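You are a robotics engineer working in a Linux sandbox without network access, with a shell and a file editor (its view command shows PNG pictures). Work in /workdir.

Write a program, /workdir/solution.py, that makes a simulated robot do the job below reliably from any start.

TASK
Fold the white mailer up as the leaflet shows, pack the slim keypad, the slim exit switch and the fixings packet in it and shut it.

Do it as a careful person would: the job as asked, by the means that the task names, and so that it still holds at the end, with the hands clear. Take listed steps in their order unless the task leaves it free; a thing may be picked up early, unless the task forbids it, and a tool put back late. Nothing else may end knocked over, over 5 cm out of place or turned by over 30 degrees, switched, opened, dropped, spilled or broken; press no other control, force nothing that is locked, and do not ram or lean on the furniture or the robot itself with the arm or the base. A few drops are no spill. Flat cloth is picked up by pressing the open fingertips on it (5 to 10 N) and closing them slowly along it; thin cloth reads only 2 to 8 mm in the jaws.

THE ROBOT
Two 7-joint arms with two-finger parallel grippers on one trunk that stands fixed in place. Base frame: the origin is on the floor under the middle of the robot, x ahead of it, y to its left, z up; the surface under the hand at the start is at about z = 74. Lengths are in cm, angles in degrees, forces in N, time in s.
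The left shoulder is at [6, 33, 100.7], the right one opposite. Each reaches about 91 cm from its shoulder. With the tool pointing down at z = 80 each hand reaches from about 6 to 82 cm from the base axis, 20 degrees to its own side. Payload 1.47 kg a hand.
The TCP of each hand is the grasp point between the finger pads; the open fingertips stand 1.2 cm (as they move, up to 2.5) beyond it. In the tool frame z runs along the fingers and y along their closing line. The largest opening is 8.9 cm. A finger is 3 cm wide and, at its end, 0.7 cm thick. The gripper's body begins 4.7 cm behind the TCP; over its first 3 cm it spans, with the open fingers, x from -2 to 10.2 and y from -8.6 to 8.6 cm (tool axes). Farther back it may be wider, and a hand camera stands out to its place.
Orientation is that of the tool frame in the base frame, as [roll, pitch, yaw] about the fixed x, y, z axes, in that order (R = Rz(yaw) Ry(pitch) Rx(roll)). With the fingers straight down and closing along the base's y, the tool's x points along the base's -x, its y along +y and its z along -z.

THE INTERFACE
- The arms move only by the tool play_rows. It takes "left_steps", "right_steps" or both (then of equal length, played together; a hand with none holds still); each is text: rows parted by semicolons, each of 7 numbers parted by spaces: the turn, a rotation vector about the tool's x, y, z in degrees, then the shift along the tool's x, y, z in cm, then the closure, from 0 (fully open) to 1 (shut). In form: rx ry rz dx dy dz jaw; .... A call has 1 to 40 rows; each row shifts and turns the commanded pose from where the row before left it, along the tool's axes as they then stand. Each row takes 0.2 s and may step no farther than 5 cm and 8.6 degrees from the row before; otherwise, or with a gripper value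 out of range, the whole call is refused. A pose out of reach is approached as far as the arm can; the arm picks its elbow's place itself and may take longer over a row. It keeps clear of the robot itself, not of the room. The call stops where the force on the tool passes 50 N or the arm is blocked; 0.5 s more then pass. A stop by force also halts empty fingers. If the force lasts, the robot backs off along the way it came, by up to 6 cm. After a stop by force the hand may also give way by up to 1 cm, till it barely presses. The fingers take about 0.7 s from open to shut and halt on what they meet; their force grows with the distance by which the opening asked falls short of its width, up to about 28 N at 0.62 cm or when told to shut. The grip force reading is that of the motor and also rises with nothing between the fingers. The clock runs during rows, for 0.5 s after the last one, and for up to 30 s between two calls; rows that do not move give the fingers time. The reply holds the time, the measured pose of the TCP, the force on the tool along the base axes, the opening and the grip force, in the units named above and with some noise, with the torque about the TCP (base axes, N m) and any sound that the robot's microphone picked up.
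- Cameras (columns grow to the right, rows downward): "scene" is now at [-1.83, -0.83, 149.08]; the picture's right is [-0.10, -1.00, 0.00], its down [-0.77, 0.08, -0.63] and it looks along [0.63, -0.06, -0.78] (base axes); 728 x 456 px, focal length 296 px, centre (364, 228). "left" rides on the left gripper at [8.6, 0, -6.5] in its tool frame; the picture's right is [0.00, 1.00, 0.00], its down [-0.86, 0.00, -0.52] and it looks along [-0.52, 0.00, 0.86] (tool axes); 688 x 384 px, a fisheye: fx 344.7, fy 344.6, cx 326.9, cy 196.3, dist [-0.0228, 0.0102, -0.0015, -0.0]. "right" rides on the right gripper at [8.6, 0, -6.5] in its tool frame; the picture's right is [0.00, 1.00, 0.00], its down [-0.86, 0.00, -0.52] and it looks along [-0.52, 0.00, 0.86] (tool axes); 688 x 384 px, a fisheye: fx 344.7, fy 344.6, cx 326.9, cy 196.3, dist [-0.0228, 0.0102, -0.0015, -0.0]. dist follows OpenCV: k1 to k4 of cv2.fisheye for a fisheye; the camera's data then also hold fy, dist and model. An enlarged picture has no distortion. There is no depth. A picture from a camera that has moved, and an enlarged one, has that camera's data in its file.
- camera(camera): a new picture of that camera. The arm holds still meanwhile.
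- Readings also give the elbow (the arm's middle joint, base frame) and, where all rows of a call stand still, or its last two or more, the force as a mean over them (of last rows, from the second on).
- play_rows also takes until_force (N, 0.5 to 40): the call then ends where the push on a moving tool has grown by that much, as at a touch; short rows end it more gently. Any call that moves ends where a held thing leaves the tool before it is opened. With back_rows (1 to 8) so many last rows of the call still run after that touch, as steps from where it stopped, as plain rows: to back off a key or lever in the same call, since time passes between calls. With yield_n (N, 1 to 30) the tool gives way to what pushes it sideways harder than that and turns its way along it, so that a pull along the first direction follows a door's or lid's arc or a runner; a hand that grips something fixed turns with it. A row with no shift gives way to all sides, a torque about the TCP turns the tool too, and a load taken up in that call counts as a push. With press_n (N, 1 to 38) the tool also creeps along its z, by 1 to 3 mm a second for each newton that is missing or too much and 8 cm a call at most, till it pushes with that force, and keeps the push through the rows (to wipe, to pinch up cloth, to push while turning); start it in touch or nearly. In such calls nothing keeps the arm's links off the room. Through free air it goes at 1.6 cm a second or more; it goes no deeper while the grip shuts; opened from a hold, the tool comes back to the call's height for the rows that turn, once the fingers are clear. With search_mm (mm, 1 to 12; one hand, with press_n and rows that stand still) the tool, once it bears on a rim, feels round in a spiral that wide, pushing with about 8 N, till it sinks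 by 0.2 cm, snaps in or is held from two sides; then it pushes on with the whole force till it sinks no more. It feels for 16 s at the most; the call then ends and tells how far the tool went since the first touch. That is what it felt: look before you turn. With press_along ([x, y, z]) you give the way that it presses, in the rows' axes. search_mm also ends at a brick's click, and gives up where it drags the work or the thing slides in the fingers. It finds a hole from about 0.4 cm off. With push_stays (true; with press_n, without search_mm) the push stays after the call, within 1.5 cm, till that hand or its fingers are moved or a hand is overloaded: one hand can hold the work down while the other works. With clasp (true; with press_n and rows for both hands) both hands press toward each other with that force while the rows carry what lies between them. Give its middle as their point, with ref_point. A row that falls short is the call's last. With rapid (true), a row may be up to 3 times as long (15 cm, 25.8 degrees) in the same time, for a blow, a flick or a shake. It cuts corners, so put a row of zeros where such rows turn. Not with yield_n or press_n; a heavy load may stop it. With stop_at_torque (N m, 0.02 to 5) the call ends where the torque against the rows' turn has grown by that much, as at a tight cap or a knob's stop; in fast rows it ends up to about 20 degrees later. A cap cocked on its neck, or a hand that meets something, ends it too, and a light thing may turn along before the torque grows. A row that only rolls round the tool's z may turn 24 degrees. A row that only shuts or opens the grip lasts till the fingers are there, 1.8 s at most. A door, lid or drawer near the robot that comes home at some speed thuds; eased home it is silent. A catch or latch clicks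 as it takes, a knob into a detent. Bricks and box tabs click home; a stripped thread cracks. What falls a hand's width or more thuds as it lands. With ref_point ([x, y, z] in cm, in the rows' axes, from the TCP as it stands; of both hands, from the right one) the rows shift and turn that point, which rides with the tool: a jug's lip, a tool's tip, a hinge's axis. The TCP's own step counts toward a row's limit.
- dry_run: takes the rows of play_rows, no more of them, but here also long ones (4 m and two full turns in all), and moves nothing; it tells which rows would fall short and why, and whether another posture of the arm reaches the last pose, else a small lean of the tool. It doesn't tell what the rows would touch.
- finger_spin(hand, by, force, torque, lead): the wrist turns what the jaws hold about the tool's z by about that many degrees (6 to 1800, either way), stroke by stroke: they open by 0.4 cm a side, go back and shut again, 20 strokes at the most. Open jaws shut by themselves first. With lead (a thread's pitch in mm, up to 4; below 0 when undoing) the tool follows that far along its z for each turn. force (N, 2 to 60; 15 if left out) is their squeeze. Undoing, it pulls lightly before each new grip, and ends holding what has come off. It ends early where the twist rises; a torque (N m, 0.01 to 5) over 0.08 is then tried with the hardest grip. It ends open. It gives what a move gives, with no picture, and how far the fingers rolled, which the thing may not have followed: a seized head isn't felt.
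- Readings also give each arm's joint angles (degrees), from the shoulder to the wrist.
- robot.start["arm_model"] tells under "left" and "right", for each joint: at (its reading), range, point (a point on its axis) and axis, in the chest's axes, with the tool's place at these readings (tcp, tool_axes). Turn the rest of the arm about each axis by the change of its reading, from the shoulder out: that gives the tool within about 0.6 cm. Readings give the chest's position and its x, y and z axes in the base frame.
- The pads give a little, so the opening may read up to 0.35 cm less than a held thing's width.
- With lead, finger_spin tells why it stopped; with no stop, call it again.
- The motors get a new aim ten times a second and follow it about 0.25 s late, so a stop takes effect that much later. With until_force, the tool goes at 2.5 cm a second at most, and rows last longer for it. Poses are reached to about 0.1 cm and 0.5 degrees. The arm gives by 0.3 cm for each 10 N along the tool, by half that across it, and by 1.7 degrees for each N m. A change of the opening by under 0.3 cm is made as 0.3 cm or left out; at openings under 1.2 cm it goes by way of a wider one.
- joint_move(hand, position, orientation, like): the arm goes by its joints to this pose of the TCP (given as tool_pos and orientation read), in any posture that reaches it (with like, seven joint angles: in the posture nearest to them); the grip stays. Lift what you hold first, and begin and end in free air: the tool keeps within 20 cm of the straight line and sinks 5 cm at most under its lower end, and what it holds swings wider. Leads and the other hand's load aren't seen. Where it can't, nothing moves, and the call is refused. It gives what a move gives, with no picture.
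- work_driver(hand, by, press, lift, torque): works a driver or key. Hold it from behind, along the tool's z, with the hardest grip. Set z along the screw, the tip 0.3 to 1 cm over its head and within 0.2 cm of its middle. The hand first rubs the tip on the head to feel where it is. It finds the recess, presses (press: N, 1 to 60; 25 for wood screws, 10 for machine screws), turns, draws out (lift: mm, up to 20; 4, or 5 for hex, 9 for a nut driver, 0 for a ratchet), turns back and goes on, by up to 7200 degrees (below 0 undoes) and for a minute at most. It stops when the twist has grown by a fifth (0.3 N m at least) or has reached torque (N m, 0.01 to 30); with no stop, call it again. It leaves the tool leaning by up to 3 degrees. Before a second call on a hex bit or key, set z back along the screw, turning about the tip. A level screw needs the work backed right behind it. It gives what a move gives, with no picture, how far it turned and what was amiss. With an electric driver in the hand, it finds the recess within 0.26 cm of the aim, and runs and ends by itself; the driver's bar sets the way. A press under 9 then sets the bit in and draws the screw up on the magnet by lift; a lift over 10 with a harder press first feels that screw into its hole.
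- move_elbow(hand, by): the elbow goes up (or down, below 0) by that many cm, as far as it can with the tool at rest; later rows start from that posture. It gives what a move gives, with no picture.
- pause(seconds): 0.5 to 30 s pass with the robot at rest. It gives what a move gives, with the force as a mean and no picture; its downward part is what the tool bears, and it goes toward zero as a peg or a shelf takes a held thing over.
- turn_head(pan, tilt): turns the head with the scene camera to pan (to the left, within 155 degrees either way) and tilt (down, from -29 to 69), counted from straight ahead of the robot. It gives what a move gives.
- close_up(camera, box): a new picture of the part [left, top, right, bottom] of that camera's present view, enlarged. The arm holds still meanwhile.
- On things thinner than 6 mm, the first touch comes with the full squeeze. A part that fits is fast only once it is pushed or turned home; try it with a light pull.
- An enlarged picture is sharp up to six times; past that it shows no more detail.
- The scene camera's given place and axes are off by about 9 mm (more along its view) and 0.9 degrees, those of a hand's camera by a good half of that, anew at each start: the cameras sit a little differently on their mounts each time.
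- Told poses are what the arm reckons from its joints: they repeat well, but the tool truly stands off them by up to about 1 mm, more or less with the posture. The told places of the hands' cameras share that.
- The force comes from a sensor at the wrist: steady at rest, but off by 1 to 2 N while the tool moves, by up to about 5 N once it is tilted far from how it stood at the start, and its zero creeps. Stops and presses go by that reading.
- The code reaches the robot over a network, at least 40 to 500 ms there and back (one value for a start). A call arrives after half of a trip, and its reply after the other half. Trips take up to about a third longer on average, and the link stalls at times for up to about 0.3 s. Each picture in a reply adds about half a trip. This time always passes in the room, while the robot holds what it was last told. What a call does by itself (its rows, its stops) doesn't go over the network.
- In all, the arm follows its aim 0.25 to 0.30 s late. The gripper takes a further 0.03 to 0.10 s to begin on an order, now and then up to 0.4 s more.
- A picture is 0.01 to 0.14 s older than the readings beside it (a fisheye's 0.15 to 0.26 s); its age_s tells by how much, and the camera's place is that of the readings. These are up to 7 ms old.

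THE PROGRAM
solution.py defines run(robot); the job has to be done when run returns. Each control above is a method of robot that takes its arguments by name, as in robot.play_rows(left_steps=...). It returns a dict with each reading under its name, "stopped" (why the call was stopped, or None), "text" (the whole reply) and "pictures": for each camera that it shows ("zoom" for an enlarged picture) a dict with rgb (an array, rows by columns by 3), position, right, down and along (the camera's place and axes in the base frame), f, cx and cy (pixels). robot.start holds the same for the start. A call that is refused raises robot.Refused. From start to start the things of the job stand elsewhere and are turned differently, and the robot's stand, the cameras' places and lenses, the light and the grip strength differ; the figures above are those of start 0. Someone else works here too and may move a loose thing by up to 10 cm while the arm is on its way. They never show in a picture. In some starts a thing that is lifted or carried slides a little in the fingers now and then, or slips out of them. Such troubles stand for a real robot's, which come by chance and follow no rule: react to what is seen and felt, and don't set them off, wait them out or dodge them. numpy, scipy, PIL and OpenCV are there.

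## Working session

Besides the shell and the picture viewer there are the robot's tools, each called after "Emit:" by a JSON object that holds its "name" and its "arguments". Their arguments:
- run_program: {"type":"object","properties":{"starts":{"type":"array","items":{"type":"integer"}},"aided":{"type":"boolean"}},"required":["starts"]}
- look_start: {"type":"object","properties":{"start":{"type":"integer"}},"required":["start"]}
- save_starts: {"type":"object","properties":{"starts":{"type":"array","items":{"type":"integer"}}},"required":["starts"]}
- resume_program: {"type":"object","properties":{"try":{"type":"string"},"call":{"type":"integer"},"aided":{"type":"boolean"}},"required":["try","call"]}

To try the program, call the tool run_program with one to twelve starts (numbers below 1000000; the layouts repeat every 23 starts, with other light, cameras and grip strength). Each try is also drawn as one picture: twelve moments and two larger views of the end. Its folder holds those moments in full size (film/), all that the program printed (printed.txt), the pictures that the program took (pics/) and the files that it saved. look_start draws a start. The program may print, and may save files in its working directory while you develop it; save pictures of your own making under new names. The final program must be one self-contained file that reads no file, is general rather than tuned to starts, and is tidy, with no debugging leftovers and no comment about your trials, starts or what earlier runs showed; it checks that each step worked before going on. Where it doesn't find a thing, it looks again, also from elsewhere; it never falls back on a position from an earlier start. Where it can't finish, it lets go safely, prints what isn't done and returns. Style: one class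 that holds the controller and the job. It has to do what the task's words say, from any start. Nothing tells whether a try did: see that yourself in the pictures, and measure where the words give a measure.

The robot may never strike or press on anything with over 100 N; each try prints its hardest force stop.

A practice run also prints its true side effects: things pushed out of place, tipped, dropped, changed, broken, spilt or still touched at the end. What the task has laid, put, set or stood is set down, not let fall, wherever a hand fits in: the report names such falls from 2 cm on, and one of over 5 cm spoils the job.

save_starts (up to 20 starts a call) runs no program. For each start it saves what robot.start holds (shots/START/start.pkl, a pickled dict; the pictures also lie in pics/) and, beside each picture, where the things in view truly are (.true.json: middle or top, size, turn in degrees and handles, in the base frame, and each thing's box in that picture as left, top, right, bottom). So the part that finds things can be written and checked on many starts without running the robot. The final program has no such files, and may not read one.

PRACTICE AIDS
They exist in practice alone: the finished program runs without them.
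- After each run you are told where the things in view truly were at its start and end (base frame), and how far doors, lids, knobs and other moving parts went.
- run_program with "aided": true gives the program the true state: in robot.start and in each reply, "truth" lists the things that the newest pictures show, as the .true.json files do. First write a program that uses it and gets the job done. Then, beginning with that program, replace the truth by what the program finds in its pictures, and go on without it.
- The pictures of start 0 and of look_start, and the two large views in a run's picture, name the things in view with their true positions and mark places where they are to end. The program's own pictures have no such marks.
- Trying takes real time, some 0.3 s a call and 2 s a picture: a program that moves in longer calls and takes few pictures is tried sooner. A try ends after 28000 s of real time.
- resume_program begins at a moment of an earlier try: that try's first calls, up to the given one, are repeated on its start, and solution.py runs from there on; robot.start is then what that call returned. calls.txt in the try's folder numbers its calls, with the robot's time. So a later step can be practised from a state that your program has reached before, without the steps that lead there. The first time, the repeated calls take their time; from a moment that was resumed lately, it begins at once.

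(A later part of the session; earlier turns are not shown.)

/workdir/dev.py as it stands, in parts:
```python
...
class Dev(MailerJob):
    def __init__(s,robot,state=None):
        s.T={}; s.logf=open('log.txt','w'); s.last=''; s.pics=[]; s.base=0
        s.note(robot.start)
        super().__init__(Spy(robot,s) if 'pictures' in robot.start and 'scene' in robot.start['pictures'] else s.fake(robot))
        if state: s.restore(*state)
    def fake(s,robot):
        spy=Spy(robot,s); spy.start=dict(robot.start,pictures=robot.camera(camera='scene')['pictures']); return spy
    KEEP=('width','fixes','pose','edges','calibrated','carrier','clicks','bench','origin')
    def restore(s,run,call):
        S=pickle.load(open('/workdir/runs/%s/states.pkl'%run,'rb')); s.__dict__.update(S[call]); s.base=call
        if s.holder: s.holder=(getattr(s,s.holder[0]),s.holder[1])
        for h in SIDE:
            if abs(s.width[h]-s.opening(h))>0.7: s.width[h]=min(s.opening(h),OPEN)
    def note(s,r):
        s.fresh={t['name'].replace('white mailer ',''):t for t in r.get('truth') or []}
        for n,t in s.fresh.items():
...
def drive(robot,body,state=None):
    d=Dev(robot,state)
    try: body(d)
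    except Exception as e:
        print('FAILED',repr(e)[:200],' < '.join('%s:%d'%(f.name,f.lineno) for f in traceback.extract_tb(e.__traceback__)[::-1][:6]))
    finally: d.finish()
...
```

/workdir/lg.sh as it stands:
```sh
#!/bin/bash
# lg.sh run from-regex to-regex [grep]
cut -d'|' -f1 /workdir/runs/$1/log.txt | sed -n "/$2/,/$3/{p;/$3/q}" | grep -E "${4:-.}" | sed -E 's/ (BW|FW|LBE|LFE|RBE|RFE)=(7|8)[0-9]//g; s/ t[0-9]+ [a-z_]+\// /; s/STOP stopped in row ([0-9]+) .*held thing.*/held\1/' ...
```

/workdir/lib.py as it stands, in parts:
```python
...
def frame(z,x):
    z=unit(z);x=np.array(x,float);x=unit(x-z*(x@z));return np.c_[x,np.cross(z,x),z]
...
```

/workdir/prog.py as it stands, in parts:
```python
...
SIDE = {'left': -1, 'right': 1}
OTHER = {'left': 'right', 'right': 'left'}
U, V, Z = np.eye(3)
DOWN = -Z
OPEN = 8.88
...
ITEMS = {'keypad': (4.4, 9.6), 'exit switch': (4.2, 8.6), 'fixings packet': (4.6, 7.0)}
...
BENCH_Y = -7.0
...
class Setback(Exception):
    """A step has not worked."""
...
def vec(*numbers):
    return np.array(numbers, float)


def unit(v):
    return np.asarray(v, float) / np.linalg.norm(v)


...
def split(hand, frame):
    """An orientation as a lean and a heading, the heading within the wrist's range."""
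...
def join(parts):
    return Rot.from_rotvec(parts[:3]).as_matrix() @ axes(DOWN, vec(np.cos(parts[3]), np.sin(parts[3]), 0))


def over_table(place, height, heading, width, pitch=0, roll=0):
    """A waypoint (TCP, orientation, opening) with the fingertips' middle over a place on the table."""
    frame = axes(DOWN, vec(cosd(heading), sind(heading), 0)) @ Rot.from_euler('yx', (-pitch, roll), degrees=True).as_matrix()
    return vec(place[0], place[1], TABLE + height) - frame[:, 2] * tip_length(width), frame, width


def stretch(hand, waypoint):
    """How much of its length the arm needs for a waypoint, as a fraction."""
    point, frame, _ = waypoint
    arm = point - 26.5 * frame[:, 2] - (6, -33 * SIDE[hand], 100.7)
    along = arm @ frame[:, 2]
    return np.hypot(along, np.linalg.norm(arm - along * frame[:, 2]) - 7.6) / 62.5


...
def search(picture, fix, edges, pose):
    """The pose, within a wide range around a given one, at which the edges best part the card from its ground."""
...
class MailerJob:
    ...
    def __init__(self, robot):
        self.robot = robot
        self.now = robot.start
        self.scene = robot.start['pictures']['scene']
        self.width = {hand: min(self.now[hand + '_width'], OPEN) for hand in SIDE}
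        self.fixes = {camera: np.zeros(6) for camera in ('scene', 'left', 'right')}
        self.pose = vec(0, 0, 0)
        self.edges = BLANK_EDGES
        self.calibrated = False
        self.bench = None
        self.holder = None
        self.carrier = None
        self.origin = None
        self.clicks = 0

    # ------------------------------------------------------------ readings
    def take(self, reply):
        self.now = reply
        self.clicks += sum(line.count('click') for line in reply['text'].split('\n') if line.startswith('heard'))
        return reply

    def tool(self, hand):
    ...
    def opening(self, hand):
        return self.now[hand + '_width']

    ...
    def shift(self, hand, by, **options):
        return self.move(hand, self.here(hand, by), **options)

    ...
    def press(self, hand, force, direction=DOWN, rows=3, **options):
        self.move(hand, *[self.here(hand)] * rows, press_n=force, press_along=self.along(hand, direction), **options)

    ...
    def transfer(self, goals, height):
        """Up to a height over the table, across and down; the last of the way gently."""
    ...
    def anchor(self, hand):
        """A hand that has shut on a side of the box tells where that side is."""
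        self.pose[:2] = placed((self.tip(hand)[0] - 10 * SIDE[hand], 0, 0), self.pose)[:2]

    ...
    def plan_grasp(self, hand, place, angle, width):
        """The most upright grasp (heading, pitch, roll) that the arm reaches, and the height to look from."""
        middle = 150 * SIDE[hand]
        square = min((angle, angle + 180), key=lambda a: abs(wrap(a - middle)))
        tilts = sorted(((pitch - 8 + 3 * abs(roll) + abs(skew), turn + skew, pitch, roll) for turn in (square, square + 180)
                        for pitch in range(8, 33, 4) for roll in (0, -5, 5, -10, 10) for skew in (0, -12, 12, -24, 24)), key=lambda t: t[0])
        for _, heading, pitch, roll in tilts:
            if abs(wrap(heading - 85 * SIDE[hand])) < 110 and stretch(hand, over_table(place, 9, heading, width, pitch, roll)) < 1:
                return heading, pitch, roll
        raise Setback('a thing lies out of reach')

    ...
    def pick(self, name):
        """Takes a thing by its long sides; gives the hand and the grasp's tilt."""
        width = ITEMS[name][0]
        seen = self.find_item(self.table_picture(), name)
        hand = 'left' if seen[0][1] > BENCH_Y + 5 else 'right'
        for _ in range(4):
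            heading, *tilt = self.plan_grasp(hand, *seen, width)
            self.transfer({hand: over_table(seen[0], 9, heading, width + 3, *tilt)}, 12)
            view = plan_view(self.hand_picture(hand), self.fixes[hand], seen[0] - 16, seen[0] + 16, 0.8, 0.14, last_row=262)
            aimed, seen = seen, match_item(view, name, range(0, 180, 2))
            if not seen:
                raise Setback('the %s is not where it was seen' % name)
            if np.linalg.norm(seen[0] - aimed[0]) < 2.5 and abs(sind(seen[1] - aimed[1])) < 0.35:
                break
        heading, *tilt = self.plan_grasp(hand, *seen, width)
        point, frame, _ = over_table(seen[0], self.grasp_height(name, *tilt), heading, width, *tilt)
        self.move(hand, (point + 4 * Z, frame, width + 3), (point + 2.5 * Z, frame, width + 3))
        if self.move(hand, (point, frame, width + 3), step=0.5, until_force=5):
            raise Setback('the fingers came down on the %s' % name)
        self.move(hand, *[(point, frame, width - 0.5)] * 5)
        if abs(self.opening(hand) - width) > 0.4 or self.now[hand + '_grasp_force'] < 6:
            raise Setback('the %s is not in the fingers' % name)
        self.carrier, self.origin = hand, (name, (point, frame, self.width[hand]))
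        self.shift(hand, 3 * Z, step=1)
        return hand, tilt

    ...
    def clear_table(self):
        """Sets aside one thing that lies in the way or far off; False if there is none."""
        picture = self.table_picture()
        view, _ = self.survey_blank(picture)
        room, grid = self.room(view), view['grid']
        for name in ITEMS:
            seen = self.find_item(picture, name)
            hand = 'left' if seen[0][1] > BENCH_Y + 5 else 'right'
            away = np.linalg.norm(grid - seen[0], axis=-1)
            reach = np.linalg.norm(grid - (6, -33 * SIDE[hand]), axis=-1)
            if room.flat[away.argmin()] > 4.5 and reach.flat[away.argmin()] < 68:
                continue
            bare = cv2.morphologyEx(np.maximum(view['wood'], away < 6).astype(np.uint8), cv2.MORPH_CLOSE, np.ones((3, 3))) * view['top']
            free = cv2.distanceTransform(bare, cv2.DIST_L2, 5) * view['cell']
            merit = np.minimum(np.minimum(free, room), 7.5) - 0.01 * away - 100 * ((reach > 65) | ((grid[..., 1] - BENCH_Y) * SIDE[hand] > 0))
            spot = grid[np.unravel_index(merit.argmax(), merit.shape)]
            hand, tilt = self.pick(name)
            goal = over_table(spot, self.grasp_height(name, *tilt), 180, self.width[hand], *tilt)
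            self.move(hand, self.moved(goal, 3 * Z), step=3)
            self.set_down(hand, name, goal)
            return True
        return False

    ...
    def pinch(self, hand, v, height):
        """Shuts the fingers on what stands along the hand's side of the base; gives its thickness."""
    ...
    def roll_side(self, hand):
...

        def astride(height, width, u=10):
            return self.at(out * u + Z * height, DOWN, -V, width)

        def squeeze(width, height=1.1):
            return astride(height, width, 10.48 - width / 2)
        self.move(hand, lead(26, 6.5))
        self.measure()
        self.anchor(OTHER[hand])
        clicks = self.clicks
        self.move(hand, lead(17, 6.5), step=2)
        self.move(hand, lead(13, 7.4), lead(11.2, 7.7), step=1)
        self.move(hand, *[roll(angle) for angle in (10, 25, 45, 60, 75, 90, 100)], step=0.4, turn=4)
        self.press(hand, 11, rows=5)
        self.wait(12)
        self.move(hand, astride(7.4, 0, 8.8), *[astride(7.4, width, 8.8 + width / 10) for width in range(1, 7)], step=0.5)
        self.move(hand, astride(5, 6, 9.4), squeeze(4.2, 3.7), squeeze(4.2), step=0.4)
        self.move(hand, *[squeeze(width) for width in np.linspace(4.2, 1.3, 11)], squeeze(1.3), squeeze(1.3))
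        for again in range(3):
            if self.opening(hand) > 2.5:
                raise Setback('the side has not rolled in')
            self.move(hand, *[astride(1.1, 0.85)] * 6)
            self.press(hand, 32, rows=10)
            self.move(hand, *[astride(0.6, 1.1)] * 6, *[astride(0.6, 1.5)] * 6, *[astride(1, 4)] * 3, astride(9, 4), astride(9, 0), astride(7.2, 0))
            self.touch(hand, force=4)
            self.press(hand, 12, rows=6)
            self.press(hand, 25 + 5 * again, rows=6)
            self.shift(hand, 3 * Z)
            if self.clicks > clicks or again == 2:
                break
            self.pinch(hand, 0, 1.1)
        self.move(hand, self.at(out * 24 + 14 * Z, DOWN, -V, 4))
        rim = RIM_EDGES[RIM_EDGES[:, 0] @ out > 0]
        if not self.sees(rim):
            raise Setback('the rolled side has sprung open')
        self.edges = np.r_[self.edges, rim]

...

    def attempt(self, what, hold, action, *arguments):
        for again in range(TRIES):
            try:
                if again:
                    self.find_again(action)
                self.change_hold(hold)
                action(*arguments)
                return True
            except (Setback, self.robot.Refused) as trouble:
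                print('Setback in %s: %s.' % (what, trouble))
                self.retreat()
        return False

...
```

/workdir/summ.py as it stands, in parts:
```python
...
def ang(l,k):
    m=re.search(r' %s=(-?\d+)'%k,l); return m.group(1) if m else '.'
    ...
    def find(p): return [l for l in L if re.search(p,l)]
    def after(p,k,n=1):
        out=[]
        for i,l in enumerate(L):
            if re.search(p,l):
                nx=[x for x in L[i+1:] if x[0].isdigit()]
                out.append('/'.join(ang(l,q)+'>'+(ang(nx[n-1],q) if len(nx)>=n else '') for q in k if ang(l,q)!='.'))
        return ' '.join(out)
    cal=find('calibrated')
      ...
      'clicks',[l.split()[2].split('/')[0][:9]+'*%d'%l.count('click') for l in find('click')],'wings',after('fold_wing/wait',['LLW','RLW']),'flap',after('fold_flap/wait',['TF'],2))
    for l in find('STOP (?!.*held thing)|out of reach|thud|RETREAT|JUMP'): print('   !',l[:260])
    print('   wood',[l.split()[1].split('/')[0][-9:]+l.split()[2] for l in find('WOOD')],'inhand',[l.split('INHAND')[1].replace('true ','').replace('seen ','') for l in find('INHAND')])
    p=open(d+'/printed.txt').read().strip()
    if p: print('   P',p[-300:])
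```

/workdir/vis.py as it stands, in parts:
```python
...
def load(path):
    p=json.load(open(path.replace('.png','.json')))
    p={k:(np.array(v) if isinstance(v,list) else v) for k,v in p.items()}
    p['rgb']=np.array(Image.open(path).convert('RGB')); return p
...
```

```bash
cd /workdir; python3 - <<'E'
s=open('prog.py').read()
s=s.replace('''        self.anchor(OTHER[hand])
        clicks = self.clicks
''','''        self.anchor(OTHER[hand])
''')
s=s.replace('''        for again in range(3):
            if self.opening(hand) > 2.5:''','''        for _ in range(3):
            if self.opening(hand) > 2.5:''')
s=s.replace('''            self.press(hand, 12, rows=6)
            self.press(hand, 25 + 5 * again, rows=6)
            self.shift(hand, 3 * Z)
            if self.clicks > clicks or again == 2:
                break
            self.pinch(hand, 0, 1.1)
''','''            self.press(hand, 12, rows=6)
            self.press(hand, 25, rows=6)
            self.shift(hand, 3 * Z)
            if self.clicked:
                break
            self.pinch(hand, 0, 1.1)
        else:
            raise Setback('the tabs do not click home')
''')
s=s.replace("        self.clicks = 0\n","        self.clicked = False\n")
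s=s.replace("""        self.clicks += sum(line.count('click') for line in reply['text'].split('\\n') if line.startswith('heard'))
""","""        self.clicked |= bool(re.search('^heard.*click', reply['text'], re.MULTILINE))
""")
s=s.replace('''    def attempt(self, what, hold, action, *arguments):
''','''    def attempt(self, what, hold, action, *arguments):
        self.clicked = False
''')
open('prog.py','w').write(s)
s=open('dev.py').read()
s=s.replace("'clicks',","'clicked',")
open('dev.py','w').write(s)
E
grep -n click prog.py; python3 summ.py 043 | grep -vE "rolled in|sprung|in the way" | cut -c1-420
```

```text
315:        self.clicked = False
321:        self.clicked |= bool(re.search('^heard.*click', reply['text'], re.MULTILINE))
915:            if self.clicked:
919:            raise Setback('the tabs do not click home')
1058:        self.clicked = False
## 043_start1 ['486', 't1232', 'aside/transfer:434'] cal  u 0.07 v -0.13 yaw -0.3 worst [0.22, -0.21, 0.3] measfail 0 strokes 5 parks 1
   BW . 128 . 83 80 . FW 134>80 ears 142>84 145>86 141>83 146>86 OW 82>44 83>45 rollF [15.1, 5.6] clicks ['roll_side*2'] wings 149>. 149>87 flap 139>84
   !    JUMP white mailer [56.2, 0.9, 74.1] -> [56.0, -1.2, 74.2] yaw 73.0 tilt 0
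   !    JUMP white mailer [56.0, -1.2, 74.2] -> [52.1, -12.5, 74.2] yaw 26.0 tilt 0
   !    JUMP white mailer [51.7, -13.3, 74.2] -> [47.9, -13.7, 74.1] yaw -13.0 tilt 0
   !    JUMP white mailer [46.7, -13.3, 74.2] -> [43.8, -11.2, 74.2] yaw -58.0 tilt 0
   !    JUMP white mailer [44.0, -10.6, 74.1] -> [42.9, -8.4, 74.1] yaw -83.0 tilt 0
   ! RETREAT Setback('the thing has slipped from the fingers')
   !    JUMP slim keypad [43.9, -5.4, 75.1] -> [43.9, -2.9, 75.1] yaw -88.0 tilt 0
   !    JUMP slim exit switch [43.5, -11.8, 75.1] -> [43.5, -14.6, 75.1] yaw 91.0 tilt 0
   wood ['_side:8761.00', '_side:8761.00', '_wing:9361.00', '_wing:9361.00'] inhand [' [ 0.04 -0.54  0.35] yaw 0.26081218866639233 tilt 0', ' 0.05', ' [ 0.   -0.26  0.38] yaw 179.2639278373183 tilt 0', ' 0.70', ' [-0.05  0.37  0.3 ] yaw -179.7407356979532 tilt 0', ' 0.30']
Setback in packing the keypad: the thing has slipped from the fingers.
The mailer is folded, packed and shut.
## 043_start2 ['443', 't1157', 'aside/transfer:434'] cal  u -0.01 v 0.07 yaw 0.3 worst [3.87, 0.1, -0.5] measfail 0 strokes 6 parks 1
   BW . 128 . 83 79 . FW 136>81 ears 143>85 144>86 142>84 145>86 OW 82>44 82>44 rollF [21.6, 15.5] clicks [] wings  flap 
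   ! 31 t72 prepare/clear_table:628 R[-61.5 7.6 3.6] F[-0.0 -0.6 -0.4] w4.53 g13 M 69.4 21.3 83.0  right hand out of reach, approached as far as the arm can: row 20 (row 20: joint 1, 7 at its end (1 is at the shoulder); short by 0.6 cm and 6.0 degre 
   ! RETREAT Setback('a pose is out of reach')
   !    JUMP white mailer [69.4, 21.3, 74.2] -> [56.5, 0.2, 74.2] yaw 87.0 tilt 0
   !    JUMP white mailer [56.5, 0.2, 74.1] -> [54.2, -11.6, 74.2] yaw 40.0 tilt 0
   !    JUMP white mailer [53.5, -11.6, 74.1] -> [50.1, -14.2, 74.1] yaw -2.0 tilt 0
   !    JUMP white mailer [50.1, -14.2, 74.1] -> [48.9, -13.3, 74.2] yaw -6.0 tilt 0
   !    JUMP white mailer [48.9, -13.3, 74.2] -> [45.4, -12.5, 74.2] yaw -46.0 tilt 0
   !    JUMP white mailer [45.3, -11.8, 74.2] -> [42.9, -8.6, 74.1] yaw -77.0 tilt 0
   !    JUMP white mailer [44.1, -7.9, 74.1] -> [43.9, -8.0, 76.2] yaw -89.0 tilt 11
   !    JUMP white mailer [43.9, -8.0, 76.2] -> [44.0, -8.2, 74.1] yaw -91.0 tilt 0
   wood ['_side:8761.00', '_side:8761.00', 'ind_again0.06', 'ind_again0.06', 'ind_again0.06', 'ind_again0.06'] inhand []
Not done: rolling the left side in, packing the keypad, packing the exit switch, packing the fixings packet, folding the left wing, folding the right wing, folding the tuck flap, shutting the lid, clearing the hands.
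## 043_start9 ['505', 't1202', 'aside/transfer:434'] cal  u 0.04 v -0.08 yaw -0.2 worst [-4.52, -0.29, 1.1] measfail 4 strokes 4 parks 1
   BW . 128 . 83 79 . FW 134>80 ears 143>85 145>86 141>83 144>85 OW 80>44 82>44 rollF [15.6, 32.6] clicks ['roll_side*2'] wings  flap 
   !    JUMP white mailer [61.6, 8.0, 74.1] -> [59.0, 2.6, 74.2] yaw 36.0 tilt 0
   !    JUMP white mailer [59.0, 2.6, 74.2] -> [52.8, -10.4, 74.2] yaw 1.0 tilt 0
   !    JUMP white mailer [51.5, -11.2, 74.2] -> [46.1, -10.6, 74.2] yaw -46.0 tilt 0
   !    JUMP white mailer [46.1, -10.6, 74.1] -> [44.5, -7.2, 74.1] yaw -80.0 tilt 0
   !    JUMP white mailer [43.8, -7.4, 74.9] -> [43.7, -6.8, 83.6] yaw -89.0 tilt 1
   !    JUMP white mailer [43.7, -6.8, 83.7] -> [43.6, -6.9, 99.5] yaw -89.0 tilt 1
   !    JUMP white mailer [43.6, -6.9, 99.5] -> [41.6, -15.6, 91.6] yaw -87.0 tilt 31
   !    JUMP white mailer [41.6, -15.6, 91.6] -> [39.5, -24.4, 74.1] yaw -87.0 tilt 0
   ! 333 t861 settle_posture/transfer:434 R[9.5 4.0 25.9] F[0.2 0.3 0.8] w8.85 g0 M 39.5 -24.4 -86.8 BW=83 LIW=35 RIW=109 RWT=70 TF=-3 heard: thud 
   ! RETREAT Setback('the right side is not in the fingers')
   ! RETREAT Setback('a thing lies out of reach')
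   ! RETREAT Setback('a thing lies out of reach')
   ! RETREAT Setback('a thing lies out of reach')
   ! RETREAT Setback('a thing lies out of reach')
   ! RETREAT Setback('a thing lies out of reach')
   wood ['_side:8761.00', '_side:8761.00'] inhand [' [-0.04 -0.15  0.43] yaw 0.669767160755498 tilt 0', ' 0.00']
   P ch.
Setback in packing the exit switch: a thing lies out of reach.
Setback in packing the exit switch: a thing lies out of reach.
Not done: packing the exit switch, packing the fixings packet, folding the left wing, folding the right wing, folding the tuck flap, shutting the lid, clearing the hands.
## 043_start14 ['400', 't966', 'aside/transfer:434'] cal  u 0.00 v -0.07 yaw -0.1 worst [0.14, -0.18, 0.6] measfail 0 strokes 2 parks 1
   BW . 128 . 83 79 . FW 136>81 ears 142>84 144>85 142>84 145>86 OW 80>43 rollF [27.7, 0] clicks [] wings  flap 
   ! RETREAT Setback('a thing lies out of reach')
   !    JUMP white mailer [55.4, -2.8, 74.1] -> [53.9, -3.0, 74.1] yaw -115.0 tilt 0
   !    JUMP white mailer [53.9, -3.0, 74.1] -> [43.2, -6.0, 74.1] yaw -96.0 tilt 0
   wood ['_side:8761.00'] inhand []
Not done: rolling the right side in, raising the left side, rolling the left side in, packing the keypad, packing the exit switch, packing the fixings packet, folding the left wing, folding the right wing, folding the tuck flap, shutting the lid, clearing the hands.
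## 043_start17 ['484', 't1222', 'aside/transfer:434'] cal  u -0.02 v 0.02 yaw 0.2 worst [0.15, -0.11, -0.5] measfail 0 strokes 2 parks 1
   BW . 128 . 83 79 . FW 136>81 ears 144>85 144>85 142>84 145>86 OW 80>43 83>45 rollF [15.8, 13.4] clicks ['roll_side*2'] wings 151>. 150>. flap 139>84
   !    JUMP white mailer [47.4, 4.5, 74.2] -> [43.8, -5.0, 74.2] yaw -87.0 tilt 0
   !    JUMP white mailer [43.7, -5.0, 74.2] -> [43.6, -6.8, 74.2] yaw -88.0 tilt 0
   !    JUMP slim keypad [44.1, -5.2, 75.1] -> [44.2, -2.4, 75.1] yaw 88.0 tilt 0
   !    JUMP slim exit switch [43.6, -11.8, 75.1] -> [43.5, -14.5, 75.1] yaw 87.0 tilt 0
   ! RETREAT Setback('the lid stands ajar')
   wood ['_side:8761.00', '_side:8761.00', '_wing:9361.00', '_wing:9361.00'] inhand [' [ 0.03 -0.58  0.45] yaw 179.41570729653876 tilt 0', ' 0.35', ' [ 0.04 -0.39  0.3 ] yaw -179.59913954482528 tilt 1', ' 0.70', ' [0.02 0.16 0.36] yaw 179.3942469928889 tilt 1', ' 0.15']
Setback in shutting the lid: the lid stands ajar.
The mailer is folded, packed and shut.
## 043_start19 ['481', 't1225', 'aside/transfer:434'] cal  u -0.06 v -0.07 yaw 0.2 worst [0.12, -0.15, -0.6] measfail 1 strokes 4 parks 1
   BW . 128 . 83 80 . FW 134>80 ears 141>83 145>86 142>84 144>85 OW 81>44 82>44 rollF [15.5, 2.4] clicks ['roll_side*2'] wings 149>87 87>87/151>. flap 139>84
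   !    JUMP white mailer [59.2, 21.9, 74.1] -> [47.2, 5.2, 74.1] yaw -161.0 tilt 0
   !    JUMP white mailer [47.2, 5.2, 74.1] -> [41.2, 2.8, 74.1] yaw -126.0 tilt 0
   !    JUMP white mailer [41.2, 2.8, 74.1] -> [41.4, -5.0, 74.1] yaw -101.0 tilt 0
   !    JUMP white mailer [41.3, -5.0, 74.2] -> [42.9, -5.3, 74.2] yaw -101.0 tilt 0
   !    JUMP slim keypad [43.8, -3.4, 75.1] -> [43.9, -0.6, 75.1] yaw 87.0 tilt 0
   !    JUMP slim exit switch [43.6, -9.9, 75.1] -> [43.4, -12.6, 75.1] yaw -94.0 tilt 0
   ! RETREAT Setback('the lid stands ajar')
   wood ['_side:8761.00', '_side:8761.00', '_wing:9361.00', '_wing:9361.00'] inhand [' [-0.   -0.36  0.43] yaw -179.84666756700682 tilt 0', ' 0.65', ' [ 0.01 -0.26  0.38] yaw 0.17751407014230836 tilt 0', ' 0.50', ' [0.04 0.15 0.35] yaw -179.87733698035186 tilt 0', ' 0.00']
Setback in shutting the lid: the lid stands ajar.
The mailer is folded, packed and shut.
```

```bash
cd /workdir; echo ---2; sed -n '1,45p' runs/043_start2/log.txt | grep -E "^(2[0-9]|3[0-9]|4[0-9]) |RETR" | cut -c1-330 | head -24; echo ---14; grep -n -B14 -A3 "lies out of reach" runs/043_start14/log.txt | cut -c1-170 | head -30; echo ---9; cut -d'|' -f1 runs/043_start9/log.txt | sed -n '/^322 /,/^333 /p' | cut -c1-190; echo ---19;  ./lg.sh 043_start19 'STEP shutting' 'STEP clearing' 'shut_lid|RETR|hold_rim:'
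```

```text
---2
20 t48 aside/transfer:434 L[26.1 38.9 25.0] F[-0.4 0.1 0.1] w8.88 g0 R[-76.9 26.2 25.0] F[-0.1 -0.2 -0.4] w8.88 g0 M 69.4 21.3 83.0  |  q-123 75 127 131 -54 106 -162 -131 65 126 132 -48 96 -168
22 t52 aside/transfer:434 L[26.2 38.9 25.0] F[-0.3 0.2 0.1] w8.88 g0 R[-77.1 26.2 25.0] F[-0.1 -0.2 -0.5] w8.88 g0 M 69.4 21.3 83.0  |  q-123 75 127 131 -54 106 -162 -131 65 126 132 -48 96 -168
24 t58 pick/transfer:434 R[-51.2 11.5 9.1] F[-0.2 -0.1 0.2] w7.67 g0 M 69.4 21.3 83.0  |  q-117 -24 121 120 21 57 -38
25 t60 hand_picture/wait:339 L[26.2 38.9 25.0] F[-0.5 0.2 -0.1] w8.88 g0 R[-51.2 11.5 9.1] F[-0.3 -0.1 0.3] w7.67 g0 M 69.4 21.3 83.0  |  q-123 75 127 131 -54 106 -162 -117 -24 121 120 21 57 -38
27 t62 clear_table/pick:582 R[-50.2 10.0 3.6] F[-0.2 -0.1 0.2] w7.67 g0 M 69.4 21.3 83.0  |  q-124 -34 128 117 29 53 -43
28 t64 clear_table/pick:583 R[-50.3 10.1 1.1] F[-0.3 -0.0 -0.1] w7.67 g0 M 69.4 21.3 83.0  |  q-126 -36 131 118 32 50 -44
29 t66 clear_table/pick:585 R[-50.4 10.1 0.4] F[-0.1 -0.2 -0.2] w4.53 g13 M 69.4 21.3 83.0  |  q-126 -36 131 118 31 50 -44
30 t67 clear_table/pick:589 R[-50.4 10.1 3.4] F[0.3 0.0 -0.6] w4.53 g13 M 69.4 21.3 83.0  |  q-123 -33 127 117 28 53 -42
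31 t72 prepare/clear_table:628 R[-61.5 7.6 3.6] F[-0.0 -0.6 -0.4] w4.53 g13 M 69.4 21.3 83.0  right hand out of reach, approached as far as the arm can: row 20 (row 20: joint 1, 7 at its end (1 is at the shoulder); short by 0.6 cm and 6.0 degre |  q-175 -15 169 131 5 27 -175
RETREAT Setback('a pose is out of reach')
32 t78 put_back/transfer:434 R[-50.4 10.1 3.4] F[0.0 -0.3 -0.5] w4.53 g13 M 69.4 21.3 83.0  |  q-128 -30 133 118 24 52 -39
33 t79 put_back/set_down:594 R[-50.4 10.1 1.1] F[-0.2 -0.7 -0.6] w4.53 g14 M 69.4 21.3 83.0  |  q-129 -33 135 118 27 49 -41
34 t81 set_down/touch:410 R[-50.4 10.1 0.4] F[-0.1 -0.3 0.5] w4.53 g13 M 69.4 21.3 83.0  |  q-130 -33 136 118 27 48 -40
35 t83 set_down/let_go:601 R[-50.3 10.1 3.9] F[-0.2 -0.2 -0.1] w6.55 g0 M 69.4 21.3 83.0  |  q-128 -30 133 118 24 51 -39
36 t86 retreat/back_off:753 R[-49.6 9.1 13.8] F[0.3 -0.3 0.1] w6.55 g0 M 69.4 21.3 83.0  |  q-123 -21 126 110 15 65 -33
37 t88 retreat/back_off:753 L[26.1 38.9 35.1] F[-0.4 -0.1 -0.2] w8.88 g0 M 69.4 21.3 83.0  |  q-118 66 135 115 -46 114 -163
38 t90 retreat/rise:1040 R[-49.6 9.1 26.0] F[0.1 0.4 0.0] w6.55 g0 M 69.4 21.3 83.0  |  q-120 -14 122 97 8 82 -29
39 t91 retreat/rise:1040 L[26.1 38.9 35.0] F[-0.5 0.0 -0.2] w8.88 g0 M 69.4 21.3 83.0  |  q-118 66 134 115 -46 114 -163
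40 t97 settle_posture/transfer:434 R[-58.0 18.4 26.1] F[-0.1 -0.1 -0.1] w8.88 g0 M 69.4 21.3 83.0  |  q-114 36 126 126 -29 79 -156
41 t98 retreat/settle_posture:444 R[-55.8 16.7 25.8] F[0.1 -0.2 -0.1] w8.88 g0 M 69.4 21.3 83.0  |  q-90 53 117 122 -45 90 -140
42 t101 settle_posture/transfer:434 L[9.6 26.7 26.0] F[-0.2 0.1 -0.1] w8.88 g0 M 69.4 21.3 83.4  |  q-98 53 121 125 -44 90 -142
43 t103 retreat/settle_posture:444 L[7.9 24.5 25.8] F[-0.3 0.1 -0.1] w8.88 g0 M 69.4 21.3 83.4  |  q-90 53 117 121 -45 90 -139
44 t106 aside/transfer:434 R[-76.8 26.8 25.1] F[-0.3 -0.2 0.1] w8.88 g0 M 69.4 21.3 83.4  |  q-123 75 127 131 -54 106 -161
45 t109 aside/transfer:434 L[26.1 38.9 25.0] F[-0.4 -0.2 -0.2] w8.88 g0 M 69.4 21.3 83.0  |  q-123 75 127 131 -54 105 -162
---14
8-7 t19 aside/transfer:434 L[-41.4 -41.7 25.0] F[-0.1 0.1 -0.2] w8.88 g0 R[53.6 0.6 25.0] F[-0.5 0.6 -0.3] w8.88 g0 M 55.3 -2.8 -114.0  |  q-123 75 127 131 -53 105 -161 -
9-9 t22 pick/transfer:434 R[36.2 4.1 8.9] F[-0.3 0.4 -0.2] w7.20 g0 M 55.3 -2.8 -114.0  |  q-100 53 101 144 -68 67 -88
10-10 t24 hand_picture/wait:339 L[-41.4 -41.7 25.0] F[0.1 0.0 -0.2] w8.88 g0 R[36.2 4.1 9.0] F[-0.2 0.5 -0.1] w7.20 g0 M 55.3 -2.8 -114.0  |  q-123 75 127 131 -53 105 -16
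11-12 t25 clear_table/pick:582 R[35.9 5.4 3.5] F[-0.3 0.3 -0.2] w7.20 g0 M 55.3 -2.8 -114.0  |  q-92 52 88 142 -75 61 -83
12-13 t27 clear_table/pick:583 R[35.9 5.3 1.0] F[-0.6 0.4 0.0] w7.20 g0 M 55.3 -2.8 -114.0  |  q-89 53 82 142 -80 58 -80
13-14 t29 clear_table/pick:585 R[36.1 5.4 0.5] F[-0.7 0.3 -0.2] w4.20 g20 M 55.3 -2.8 -114.0  |  q-89 53 82 142 -79 58 -81
14-15 t30 clear_table/pick:589 R[36.0 5.4 3.4] F[-0.6 0.5 -1.0] w4.20 g20 M 55.3 -2.8 -114.0  |  q-93 52 89 142 -74 61 -84
15-16 t32 prepare/clear_table:628 R[34.7 14.6 3.5] F[0.0 0.0 -0.8] w4.20 g20 M 55.3 -2.8 -114.0  |  q-84 62 82 126 -76 62 -141
16-17 t34 clear_table/set_down:594 R[34.6 14.6 1.3] F[-0.2 0.7 -0.6] w4.20 g19 M 55.3 -2.8 -114.0  |  q-82 64 79 125 -80 61 -140
17-18 t35 set_down/touch:410 R[34.5 14.6 0.4] F[-0.5 -0.2 -0.1] w4.20 g19 M 55.3 -2.8 -114.0  |  q-82 65 78 125 -80 60 -140
18-19 t38 set_down/let_go:601 R[34.6 14.5 3.8] F[0.2 0.4 -0.2] w6.24 g0 M 55.3 -2.8 -114.0  |  q-84 62 82 125 -76 62 -141
19-20 t41 aside/transfer:434 L[-41.4 -41.7 25.0] F[0.3 -0.1 -0.2] w8.88 g0 R[53.7 0.7 25.0] F[-0.6 0.3 -0.2] w8.85 g0 M 55.3 -2.8 -114.0  |  q-123 75 127 131 -54 106 -162
20-   SEE prepare/clear_table:613 survey bench [ 41.8  -7.  -90. ]  err u 0.18 v -1.20 yaw -0.1
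21-22 t44 aside/transfer:434 L[-41.4 -41.7 25.0] F[0.0 0.0 -0.5] w8.88 g0 R[53.6 0.6 25.0] F[-0.3 0.3 -0.1] w8.85 g0 M 55.3 -2.8 -114.0  |  q-123 75 127 131 -53 106 -162 
22:RETREAT Setback('a thing lies out of reach')
23-24 t47 retreat/back_off:753 R[53.6 0.6 35.0] F[-0.1 0.6 -0.4] w8.85 g0 M 55.3 -2.8 -114.0  |  q-122 63 134 115 -43 111 -166
24-25 t49 retreat/back_off:753 L[-41.4 -41.7 35.0] F[-0.0 -0.2 -0.8] w8.88 g0 M 55.3 -2.8 -114.0  |  q-118 67 134 115 -46 114 -164
25-26 t50 retreat/rise:1040 R[53.6 0.6 34.9] F[-0.3 0.7 -0.4] w8.85 g0 M 55.3 -2.8 -114.0  |  q-122 63 134 115 -43 111 -166
---9
---19
   SEE shut_lid:959 measure FAILED err u -0.00 v -0.12 yaw 0.3
436 t1090 shut_lid:960 R[2.7 10.0 14.7] F[0.4 0.4 -0.3] w8.88 g0 M 44.3 -6.7 -93.0 LIW=86 LLW=87 LWT=93 L=-31 TF=84 
437 t1095 shut_lid:961 R[2.7 -3.2 9.8] F[0.4 0.7 3.2] w8.92 g0 M 44.3 -6.7 -92.6 LIW=86 LWT=93 L=52 RWT=72 TF=83 
438 t1099 shut_lid:962 R[2.8 -2.3 7.7] F[-0.4 1.1 3.4] w7.16 g1 M 44.3 -6.7 -92.6 LIW=86 LWT=93 L=71 RWT=72 TF=103 
439 t1102 shut_lid:963 R[2.8 -7.9 6.6] F[0.1 1.2 1.0] w7.08 g1 M 44.3 -6.7 -92.9 LIW=86 LWT=93 RWT=72 
440 press:417 R[2.8 -7.8 5.9] F[1.8 1.3 5.2] w7.12 g2 M 44.3 -6.7 -92.9 LIW=86 LWT=93 RWT=72 
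441 t1107 shut_lid:965 R[2.8 -7.9 9.7] F[0.3 0.6 -0.4] w7.04 g0 M 44.3 -6.7 -92.9 LIW=86 LWT=93 RWT=72 
442 t1110 shut_lid:966 R[15.0 -4.5 7.3] F[0.1 0.2 -0.5] w0.00 g22 M 44.3 -6.7 -92.8 LIW=86 LWT=93 RIW=107 RWT=72 
443 wait:339 L[-11.1 -1.8 5.8] F[-1.6 -5.1 24.1] w6.28 g8 R[15.0 -4.6 7.3] F[-0.0 0.3 -0.3] w0.00 g23 M 44.3 -6.7 -92.8 LIW=86 LWT=93 RIW=107 RWT=72 
444 t1116 shut_lid:968 R[11.0 -4.7 7.3] F[1.4 0.9 0.3] w0.00 g23 M 44.3 -6.7 -92.8 LIW=86 LWT=93 RIW=107 RWT=72 
RETREAT Setback('the lid stands ajar')
460 hold_rim:740 L[-24.0 -2.0 13.9] F[0.5 -1.1 -0.7] w6.00 g0 M 44.3 -6.8 -93.0 LIW=87 LWT=93 L=81 TF=97 
   SEE change_hold/hold_rim:741 measure  err u -0.05 v -0.08 yaw 0.1
462 hold_rim:742 L[-13.0 -1.9 9.6] F[0.7 -1.0 -0.6] w6.00 g0 M 44.3 -6.8 -93.0 LIW=87 LWT=93 L=81 TF=97 
463 hold_rim:743 L[-11.2 -1.9 6.8] F[0.6 -1.2 -0.9] w6.00 g0 M 44.3 -6.8 -93.0 LIW=87 LWT=93 L=81 TF=97 
   SEE shut_lid:959 measure  err u -0.02 v -0.07 yaw 0.1
467 t1181 shut_lid:960 R[2.8 6.0 23.5] F[0.2 0.3 -0.4] w8.76 g0 M 44.3 -6.8 -92.6 LIW=87 LWT=93 L=81 RWT=72 TF=97 
468 t1182 shut_lid:960 R[2.9 10.1 14.6] F[-0.0 0.5 -0.3] w8.76 g0 M 44.3 -6.8 -92.6 LIW=87 LWT=93 L=81 RWT=72 TF=97 
469 t1188 shut_lid:961 R[2.7 -3.4 9.7] F[0.1 0.4 -0.1] w8.76 g0 M 44.4 -6.8 -92.6 LIW=87 LWT=93 L=81 RWT=72 TF=97 
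470 t1192 shut_lid:962 R[2.8 -2.5 7.6] F[0.1 0.5 0.0] w7.20 g0 M 44.4 -6.8 -92.6 LIW=87 LWT=93 L=81 RWT=72 TF=97 
471 t1195 shut_lid:963 R[2.8 -8.0 6.8] F[-0.0 1.1 1.0] w7.24 g0 M 44.4 -6.8 -92.6 LIW=87 LWT=93 L=86 RWT=72 TF=93 
472 press:417 R[2.8 -7.8 5.9] F[1.9 1.1 5.2] w7.32 g2 M 44.4 -6.8 -92.6 LIW=87 LWT=93 RWT=72 
473 t1200 shut_lid:965 R[2.8 -8.0 9.6] F[0.4 0.5 -0.3] w7.24 g0 M 44.4 -6.8 -92.6 LIW=87 LWT=93 RWT=72 
474 t1202 shut_lid:966 R[15.0 -4.7 7.3] F[-0.2 0.3 -0.4] w0.00 g20 M 44.4 -6.8 -92.7 LIW=87 LWT=93 RIW=107 RWT=72 
475 wait:339 L[-11.0 -1.7 5.9] F[-3.3 -6.4 24.8] w6.24 g9 R[15.0 -4.7 7.3] F[-0.3 0.2 -0.2] w0.00 g20 M 44.4 -6.8 -92.8 LIW=87 LWT=93 RIW=107 RWT=72 
476 t1211 shut_lid:968 R[3.9 -4.6 7.3] F[-0.1 0.7 -0.1] w0.00 g20 M 44.4 -6.8 -92.9 LIW=87 LWT=93 L=86 RWT=72 TF=93 
477 t1212 shut_lid:970 R[4.0 -4.7 13.4] F[-0.1 0.5 -0.2] w0.00 g20 M 44.4 -6.8 -92.9 LIW=87 LWT=93 L=86 RWT=72 TF=93 
```

```bash
cd /workdir; for r in 042_start5 041_start23 040_start23 043_start1 043_start17; do echo $r; grep -E "shut_lid|close" runs/$r/log.txt | tail -4 | cut -d'|' -f1 | cut -c1-170; done; sed -n '/^39 /,/^62 /p' runs/043_start14/log.txt | grep -E "pick|clear_table|SEE" | cut -c1-150; python3 - <<'E'
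import json,glob
from prog import *
class J(MailerJob):
    def __init__(s): pass
j=J()
for st in range(23):
    f=glob.glob(f'shots/{st}/pics/*scene*.true.json')[0]; T=json.load(open(f))
    T=T if isinstance(T,list) else T.get('things',T)
    for t in T:
        n=[k for k in ITEMS if t['name'].endswith(k)]
        if not n: continue
        p=vec(*t['centre'][:2]); hand='left' if p[1]>BENCH_Y+5 else 'right'
        r=np.linalg.norm(p-(6,-33*SIDE[hand]))
        if r>66:
            try: g=j.plan_grasp(hand,p,t['yaw']+90,ITEMS[n[0]][0])
            except Setback: g=None
            print(st,n[0],p,t['yaw'],hand,'%.1f'%r,g)
E
```

```text
042_start5
327 t864 close/shut_lid:818 R[3.0 -2.1 7.7] F[-0.2 0.2 4.4] w7.25 g3 M 44.3 -5.7 -90.9 LIW=86 LWT=93 L=71 TF=103 
328 t868 close/shut_lid:819 R[2.9 -7.8 6.5] F[-1.2 0.9 1.0] w7.08 g1 M 44.3 -5.7 -90.9 LIW=86 LWT=93 
329 t870 shut_lid/press:378 R[2.9 -7.6 5.9] F[0.9 0.8 5.3] w7.16 g2 M 44.3 -5.7 -90.9 LIW=86 LWT=93 
330 t872 close/shut_lid:821 R[2.9 -7.8 9.8] F[-0.5 0.1 -0.7] w7.08 g0 M 44.3 -5.7 -90.9 LIW=86 LWT=93 
041_start23
275 t720 close/fold_wing:790 L[-1.6 7.5 11.2] F[0.8 0.8 -0.4] w0.00 g18 M 40.5 -4.8 -75.0 TF=-6 
277 t731 close/fold_wing:792 L[-14.1 9.5 14.0] F[0.7 0.7 0.1] w0.00 g18 M 40.3 -4.7 -74.6 LIW=36 LWT=57 
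278 t740 close/hold_rim:777 L[-11.2 4.7 8.9] F[-16.3 1.4 17.4] w6.00 g0 M 41.2 -5.7 -80.5 LBE=87 LIW=36 LLW=12 LOW=41 LWT=59 
279 t740 close/hold_rim:777 L[-11.2 4.8 9.0] F[-3.7 0.7 7.6] w6.00 g0 M 41.5 -6.2 -81.7 LBE=87 LIW=36 LLW=10 LOW=41 LWT=60 RIW=101 RWT=78 STOP stopped in row 1 (left hand
040_start23
043_start1
479 t1208 shut_lid:966 R[15.1 -4.7 7.3] F[0.6 1.0 0.5] w0.00 g22 M 44.4 -8.6 -88.8 LIW=87 LWT=93 RIW=104 RWT=75 
480 t1211 shut_lid/wait:339 L[-11.0 -1.8 5.9] F[-3.6 -3.8 24.4] w6.24 g8 R[15.1 -4.7 7.3] F[0.5 0.8 0.5] w0.00 g23 M 44.4 -8.6 -88.8 LIW=87 LWT=93 RIW=104 RWT=75 
481 t1217 shut_lid:968 R[4.1 -4.7 7.3] F[0.5 1.1 0.4] w0.00 g22 M 44.4 -8.6 -88.8 LIW=87 LWT=93 RWT=75 
482 t1218 shut_lid:970 R[4.2 -4.7 13.3] F[0.7 0.9 0.0] w0.00 g23 M 44.4 -8.6 -88.8 LIW=87 LWT=93 RWT=75 
043_start17
477 t1198 shut_lid:966 R[15.1 -4.4 7.3] F[0.3 0.4 -0.3] w0.00 g16 M 44.6 -8.7 -92.8 LIW=86 LWT=93 RIW=108 RWT=71 
478 t1202 shut_lid/wait:339 L[-10.9 -1.6 5.9] F[-2.7 -4.9 24.8] w6.32 g8 R[15.1 -4.5 7.3] F[0.3 0.1 -0.1] w0.00 g16 M 44.6 -8.7 -92.8 LIW=86 LWT=93 RIW=108 RWT=71 
479 t1207 shut_lid:968 R[4.0 -4.6 7.3] F[-0.0 0.3 -0.3] w0.00 g16 M 44.6 -8.8 -92.9 LIW=86 LWT=93 L=86 RWT=71 TF=93 
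480 t1208 shut_lid:970 R[4.0 -4.6 13.2] F[0.4 0.3 0.1] w0.00 g16 M 44.6 -8.8 -92.9 LIW=86 LWT=93 L=86 RWT=71 TF=93 
2 exit switch [ 79.6 -13.9] 72.0 right 76.0 (162.0, 20, 0)
5 exit switch [ 80.6 -24.2] 37.0 right 75.1 (127.0, 28, 0)
6 fixings packet [ 77.4 -32.4] -166.0 right 71.4 (104.0, 8, -5)
7 fixings packet [ 71.9 -17.5] -33.0 right 67.7 (417.0, 8, -5)
8 exit switch [ 73.6 -20.8] 169.0 right 68.7 (439.0, 8, -5)
8 fixings packet [ 72.9 -31.4] 156.0 right 66.9 (426.0, 8, 0)
10 fixings packet [ 76.1 -25.8] 82.0 right 70.5 (172.0, 8, 0)
13 fixings packet [ 76.  -23.6] 97.0 right 70.6 (187.0, 8, 0)
14 fixings packet [ 87.2 -21.6] 126.0 right 82.0 (192.0, 28, 0)
17 fixings packet [79.6 -8.2] 61.0 right 77.7 (151.0, 28, 0)
19 keypad [71.5 46.5] 103.0 left 66.9 (193.0, 8, 0)
21 keypad [72.4 41.2] 179.0 left 66.9 (269.0, 8, 0)
```

```bash
cd /workdir; python3 - <<'E'
from prog import *
for p in ((87.2,-21.6),(89,-21.6),(91,-21.6)):
  for h in (9,6,3):
    print(p,h,[(pitch,'%.3f'%stretch('right',over_table(p,h,192,4.6,pitch,0))) for pitch in (24,28,32,36)])
E
grep -nE "pick|clear_table:" runs/043_start14/log.txt | sed -n '8,20p' | cut -c1-200; grep -n "survey" runs/043_start14/log.txt | head
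```

```text
(87.2, -21.6) 9 [(24, '1.018'), (28, '0.991'), (32, '0.966'), (36, '0.943')]
(87.2, -21.6) 6 [(24, '1.015'), (28, '0.989'), (32, '0.965'), (36, '0.944')]
(87.2, -21.6) 3 [(24, '1.014'), (28, '0.989'), (32, '0.967'), (36, '0.946')]
(89, -21.6) 9 [(24, '1.046'), (28, '1.019'), (32, '0.995'), (36, '0.972')]
(89, -21.6) 6 [(24, '1.043'), (28, '1.017'), (32, '0.994'), (36, '0.972')]
(89, -21.6) 3 [(24, '1.042'), (28, '1.018'), (32, '0.995'), (36, '0.975')]
(91, -21.6) 9 [(24, '1.078'), (28, '1.051'), (32, '1.026'), (36, '1.004')]
(91, -21.6) 6 [(24, '1.075'), (28, '1.049'), (32, '1.025'), (36, '1.004')]
(91, -21.6) 3 [(24, '1.074'), (28, '1.049'), (32, '1.027'), (36, '1.007')]
20:   SEE prepare/clear_table:613 survey bench [ 41.8  -7.  -90. ]  err u 0.18 v -1.20 yaw -0.1
35:   SEE prepare/clear_table:613 survey bench [ 41.8  -7.  -90. ]  err u 0.03 v -1.28 yaw -0.1
37:40 t76 pick/transfer:434 R[4.1 34.6 9.1] F[-0.3 0.1 0.6] w7.64 g0 M 55.3 -2.8 -114.0  |  q-18 82 78 48 -84 64 -161
39:43 t79 clear_table/pick:582 R[4.8 36.4 4.0] F[0.0 0.4 0.7] w7.64 g0 M 55.3 -2.8 -114.0  |  q-19 85 73 50 -88 55 -152
40:44 t80 clear_table/pick:583 R[4.8 36.4 1.6] F[-0.4 0.0 0.8] w7.64 g0 M 55.3 -2.8 -114.0  |  q-18 87 72 49 -89 53 -151
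41:45 t83 clear_table/pick:585 R[4.6 36.6 1.3] F[0.4 -1.1 4.6] w4.96 g25 M 55.3 -2.8 -114.0  |  q-18 86 72 50 -89 53 -151
42:46 t84 clear_table/pick:589 R[4.6 36.6 4.0] F[0.2 -0.1 0.3] w4.96 g24 M 55.3 -2.8 -114.0  |  q-19 84 72 51 -87 55 -152
43:47 t86 prepare/clear_table:628 R[28.2 28.8 4.1] F[-0.4 0.2 0.2] w4.96 g23 M 55.3 -2.8 -114.0  |  q-68 71 74 107 -95 48 -136
48:   SEE prepare/clear_table:613 survey bench [ 41.8  -7.  -90. ]  err u -0.01 v -1.29 yaw -0.1
61:   SEE prepare/clear_table:613 survey bench [ 41.45  -7.   -90.  ]  err u -0.29 v -1.38 yaw 0.4
71:   SEE prepare/clear_table:613 survey bench [ 41.45  -7.   -90.  ]  err u -0.29 v -1.29 yaw 0.2
96:   SEE prepare/clear_table:613 survey bench [ 42.85  -7.   -90.  ]  err u 0.00 v -0.07 yaw -0.1
7:   SEE prepare/clear_table:613 survey bench [ 41.8  -7.  -90. ]  err u 0.15 v -1.21 yaw -0.1
20:   SEE prepare/clear_table:613 survey bench [ 41.8  -7.  -90. ]  err u 0.18 v -1.20 yaw -0.1
35:   SEE prepare/clear_table:613 survey bench [ 41.8  -7.  -90. ]  err u 0.03 v -1.28 yaw -0.1
48:   SEE prepare/clear_table:613 survey bench [ 41.8  -7.  -90. ]  err u -0.01 v -1.29 yaw -0.1
50:   SEE prepare/slide_blank:683 survey bench [ 41.8  -7.  -90. ]  err u 0.00 v -1.29 yaw -0.1
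61:   SEE prepare/clear_table:613 survey bench [ 41.45  -7.   -90.  ]  err u -0.29 v -1.38 yaw 0.4
63:   SEE prepare/slide_blank:683 survey bench [ 41.8  -7.  -90. ]  err u -0.28 v -1.30 yaw 0.4
71:   SEE prepare/clear_table:613 survey bench [ 41.45  -7.   -90.  ]  err u -0.29 v -1.29 yaw 0.2
73:   SEE prepare/slide_blank:683 survey bench [ 41.8  -7.  -90. ]  err u -0.34 v -1.26 yaw 0.2
75:   SEE prepare/calibrate:506 survey bench [ 41.8  -7.  -90. ]  err u -0.29 v -1.26 yaw 0.2
```

```bash
cd /workdir; python3 - <<'E'
s=open('prog.py').read()
s=s.replace("for pitch in range(8, 33, 4)","for pitch in range(8, 37, 4)")
s=s.replace('''            heading, *tilt = self.plan_grasp(hand, *seen, width)
            self.transfer({hand: over_table(seen[0], 9, heading, width + 3, *tilt)}, 12)
''','''            reach = seen[0] - SHOULDER[hand][:2]
            place = seen[0] - unit(reach) * np.clip(np.linalg.norm(reach) - 81, 0, 4)
            heading, *tilt = self.plan_grasp(hand, place, seen[1], width)
            self.transfer({hand: over_table(place, 9, heading, width + 3, *tilt)}, 12)
''')
s=s.replace("OTHER = {'left': 'right', 'right': 'left'}\n","OTHER = {'left': 'right', 'right': 'left'}\nSHOULDER = {'left': (6, 33, 100.7), 'right': (6, -33, 100.7)}\n")
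s=s.replace("point - 26.5 * frame[:, 2] - (6, -33 * SIDE[hand], 100.7)","point - 26.5 * frame[:, 2] - SHOULDER[hand]")
s=s.replace("np.linalg.norm(grid - (6, -33 * SIDE[hand]), axis=-1)","np.linalg.norm(grid - SHOULDER[hand][:2], axis=-1)")
s=s.replace('''"""The most upright grasp (heading, pitch, roll) that the arm reaches, and the height to look from."""''','''"""The most upright grasp (heading, pitch, roll) that the arm reaches."""''')
open('prog.py','w').write(s)
s=open('summ.py').read()
s=s.replace("""for l in find('STOP (?!.*held thing)|out of reach|thud|RETREAT|JUMP'): print('   !',l[:260])""","""for i,l in enumerate(L):
        if re.search('STOP (?!.*held thing)|out of reach|thud|RETREAT|JUMP',l):
            nx=next((x for x in L[i:] if x[0].isdigit()),'')
            if 'JUMP' in l and re.search('slide_blank|spread',nx): continue
            print('   !',l[:240],('<'+' '.join(nx.split()[:3])) if not l[0].isdigit() else '')""")
s=s.replace("""    p=open(d+'/printed.txt')""","""    print('   end',[ang(l,'L') for l in find('shut_lid|aside')[-7:]],[l for l in L if l[0].isdigit()][-1].split(' M ')[-1][:90])
    p=open(d+'/printed.txt')""")
s=s.replace("""[l.split('INHAND')[1].replace('true ','').replace('seen ','') for l in find('INHAND')]""","""[re.sub(r'.*true \\[ *\\S+ +(\\S+).*',r'\\1',l).replace('   INHAND seen ','s') for l in find('INHAND')]""")
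open('summ.py','w').write(s)
E
cat > solution.py <<'E'
import sys; sys.path.insert(0,'/workdir')
from dev import *
def run(robot): drive(robot,lambda d:d.run())
E
cp solution.py drv.py; python3 -c "import dev"
```

```text
(no output)
```

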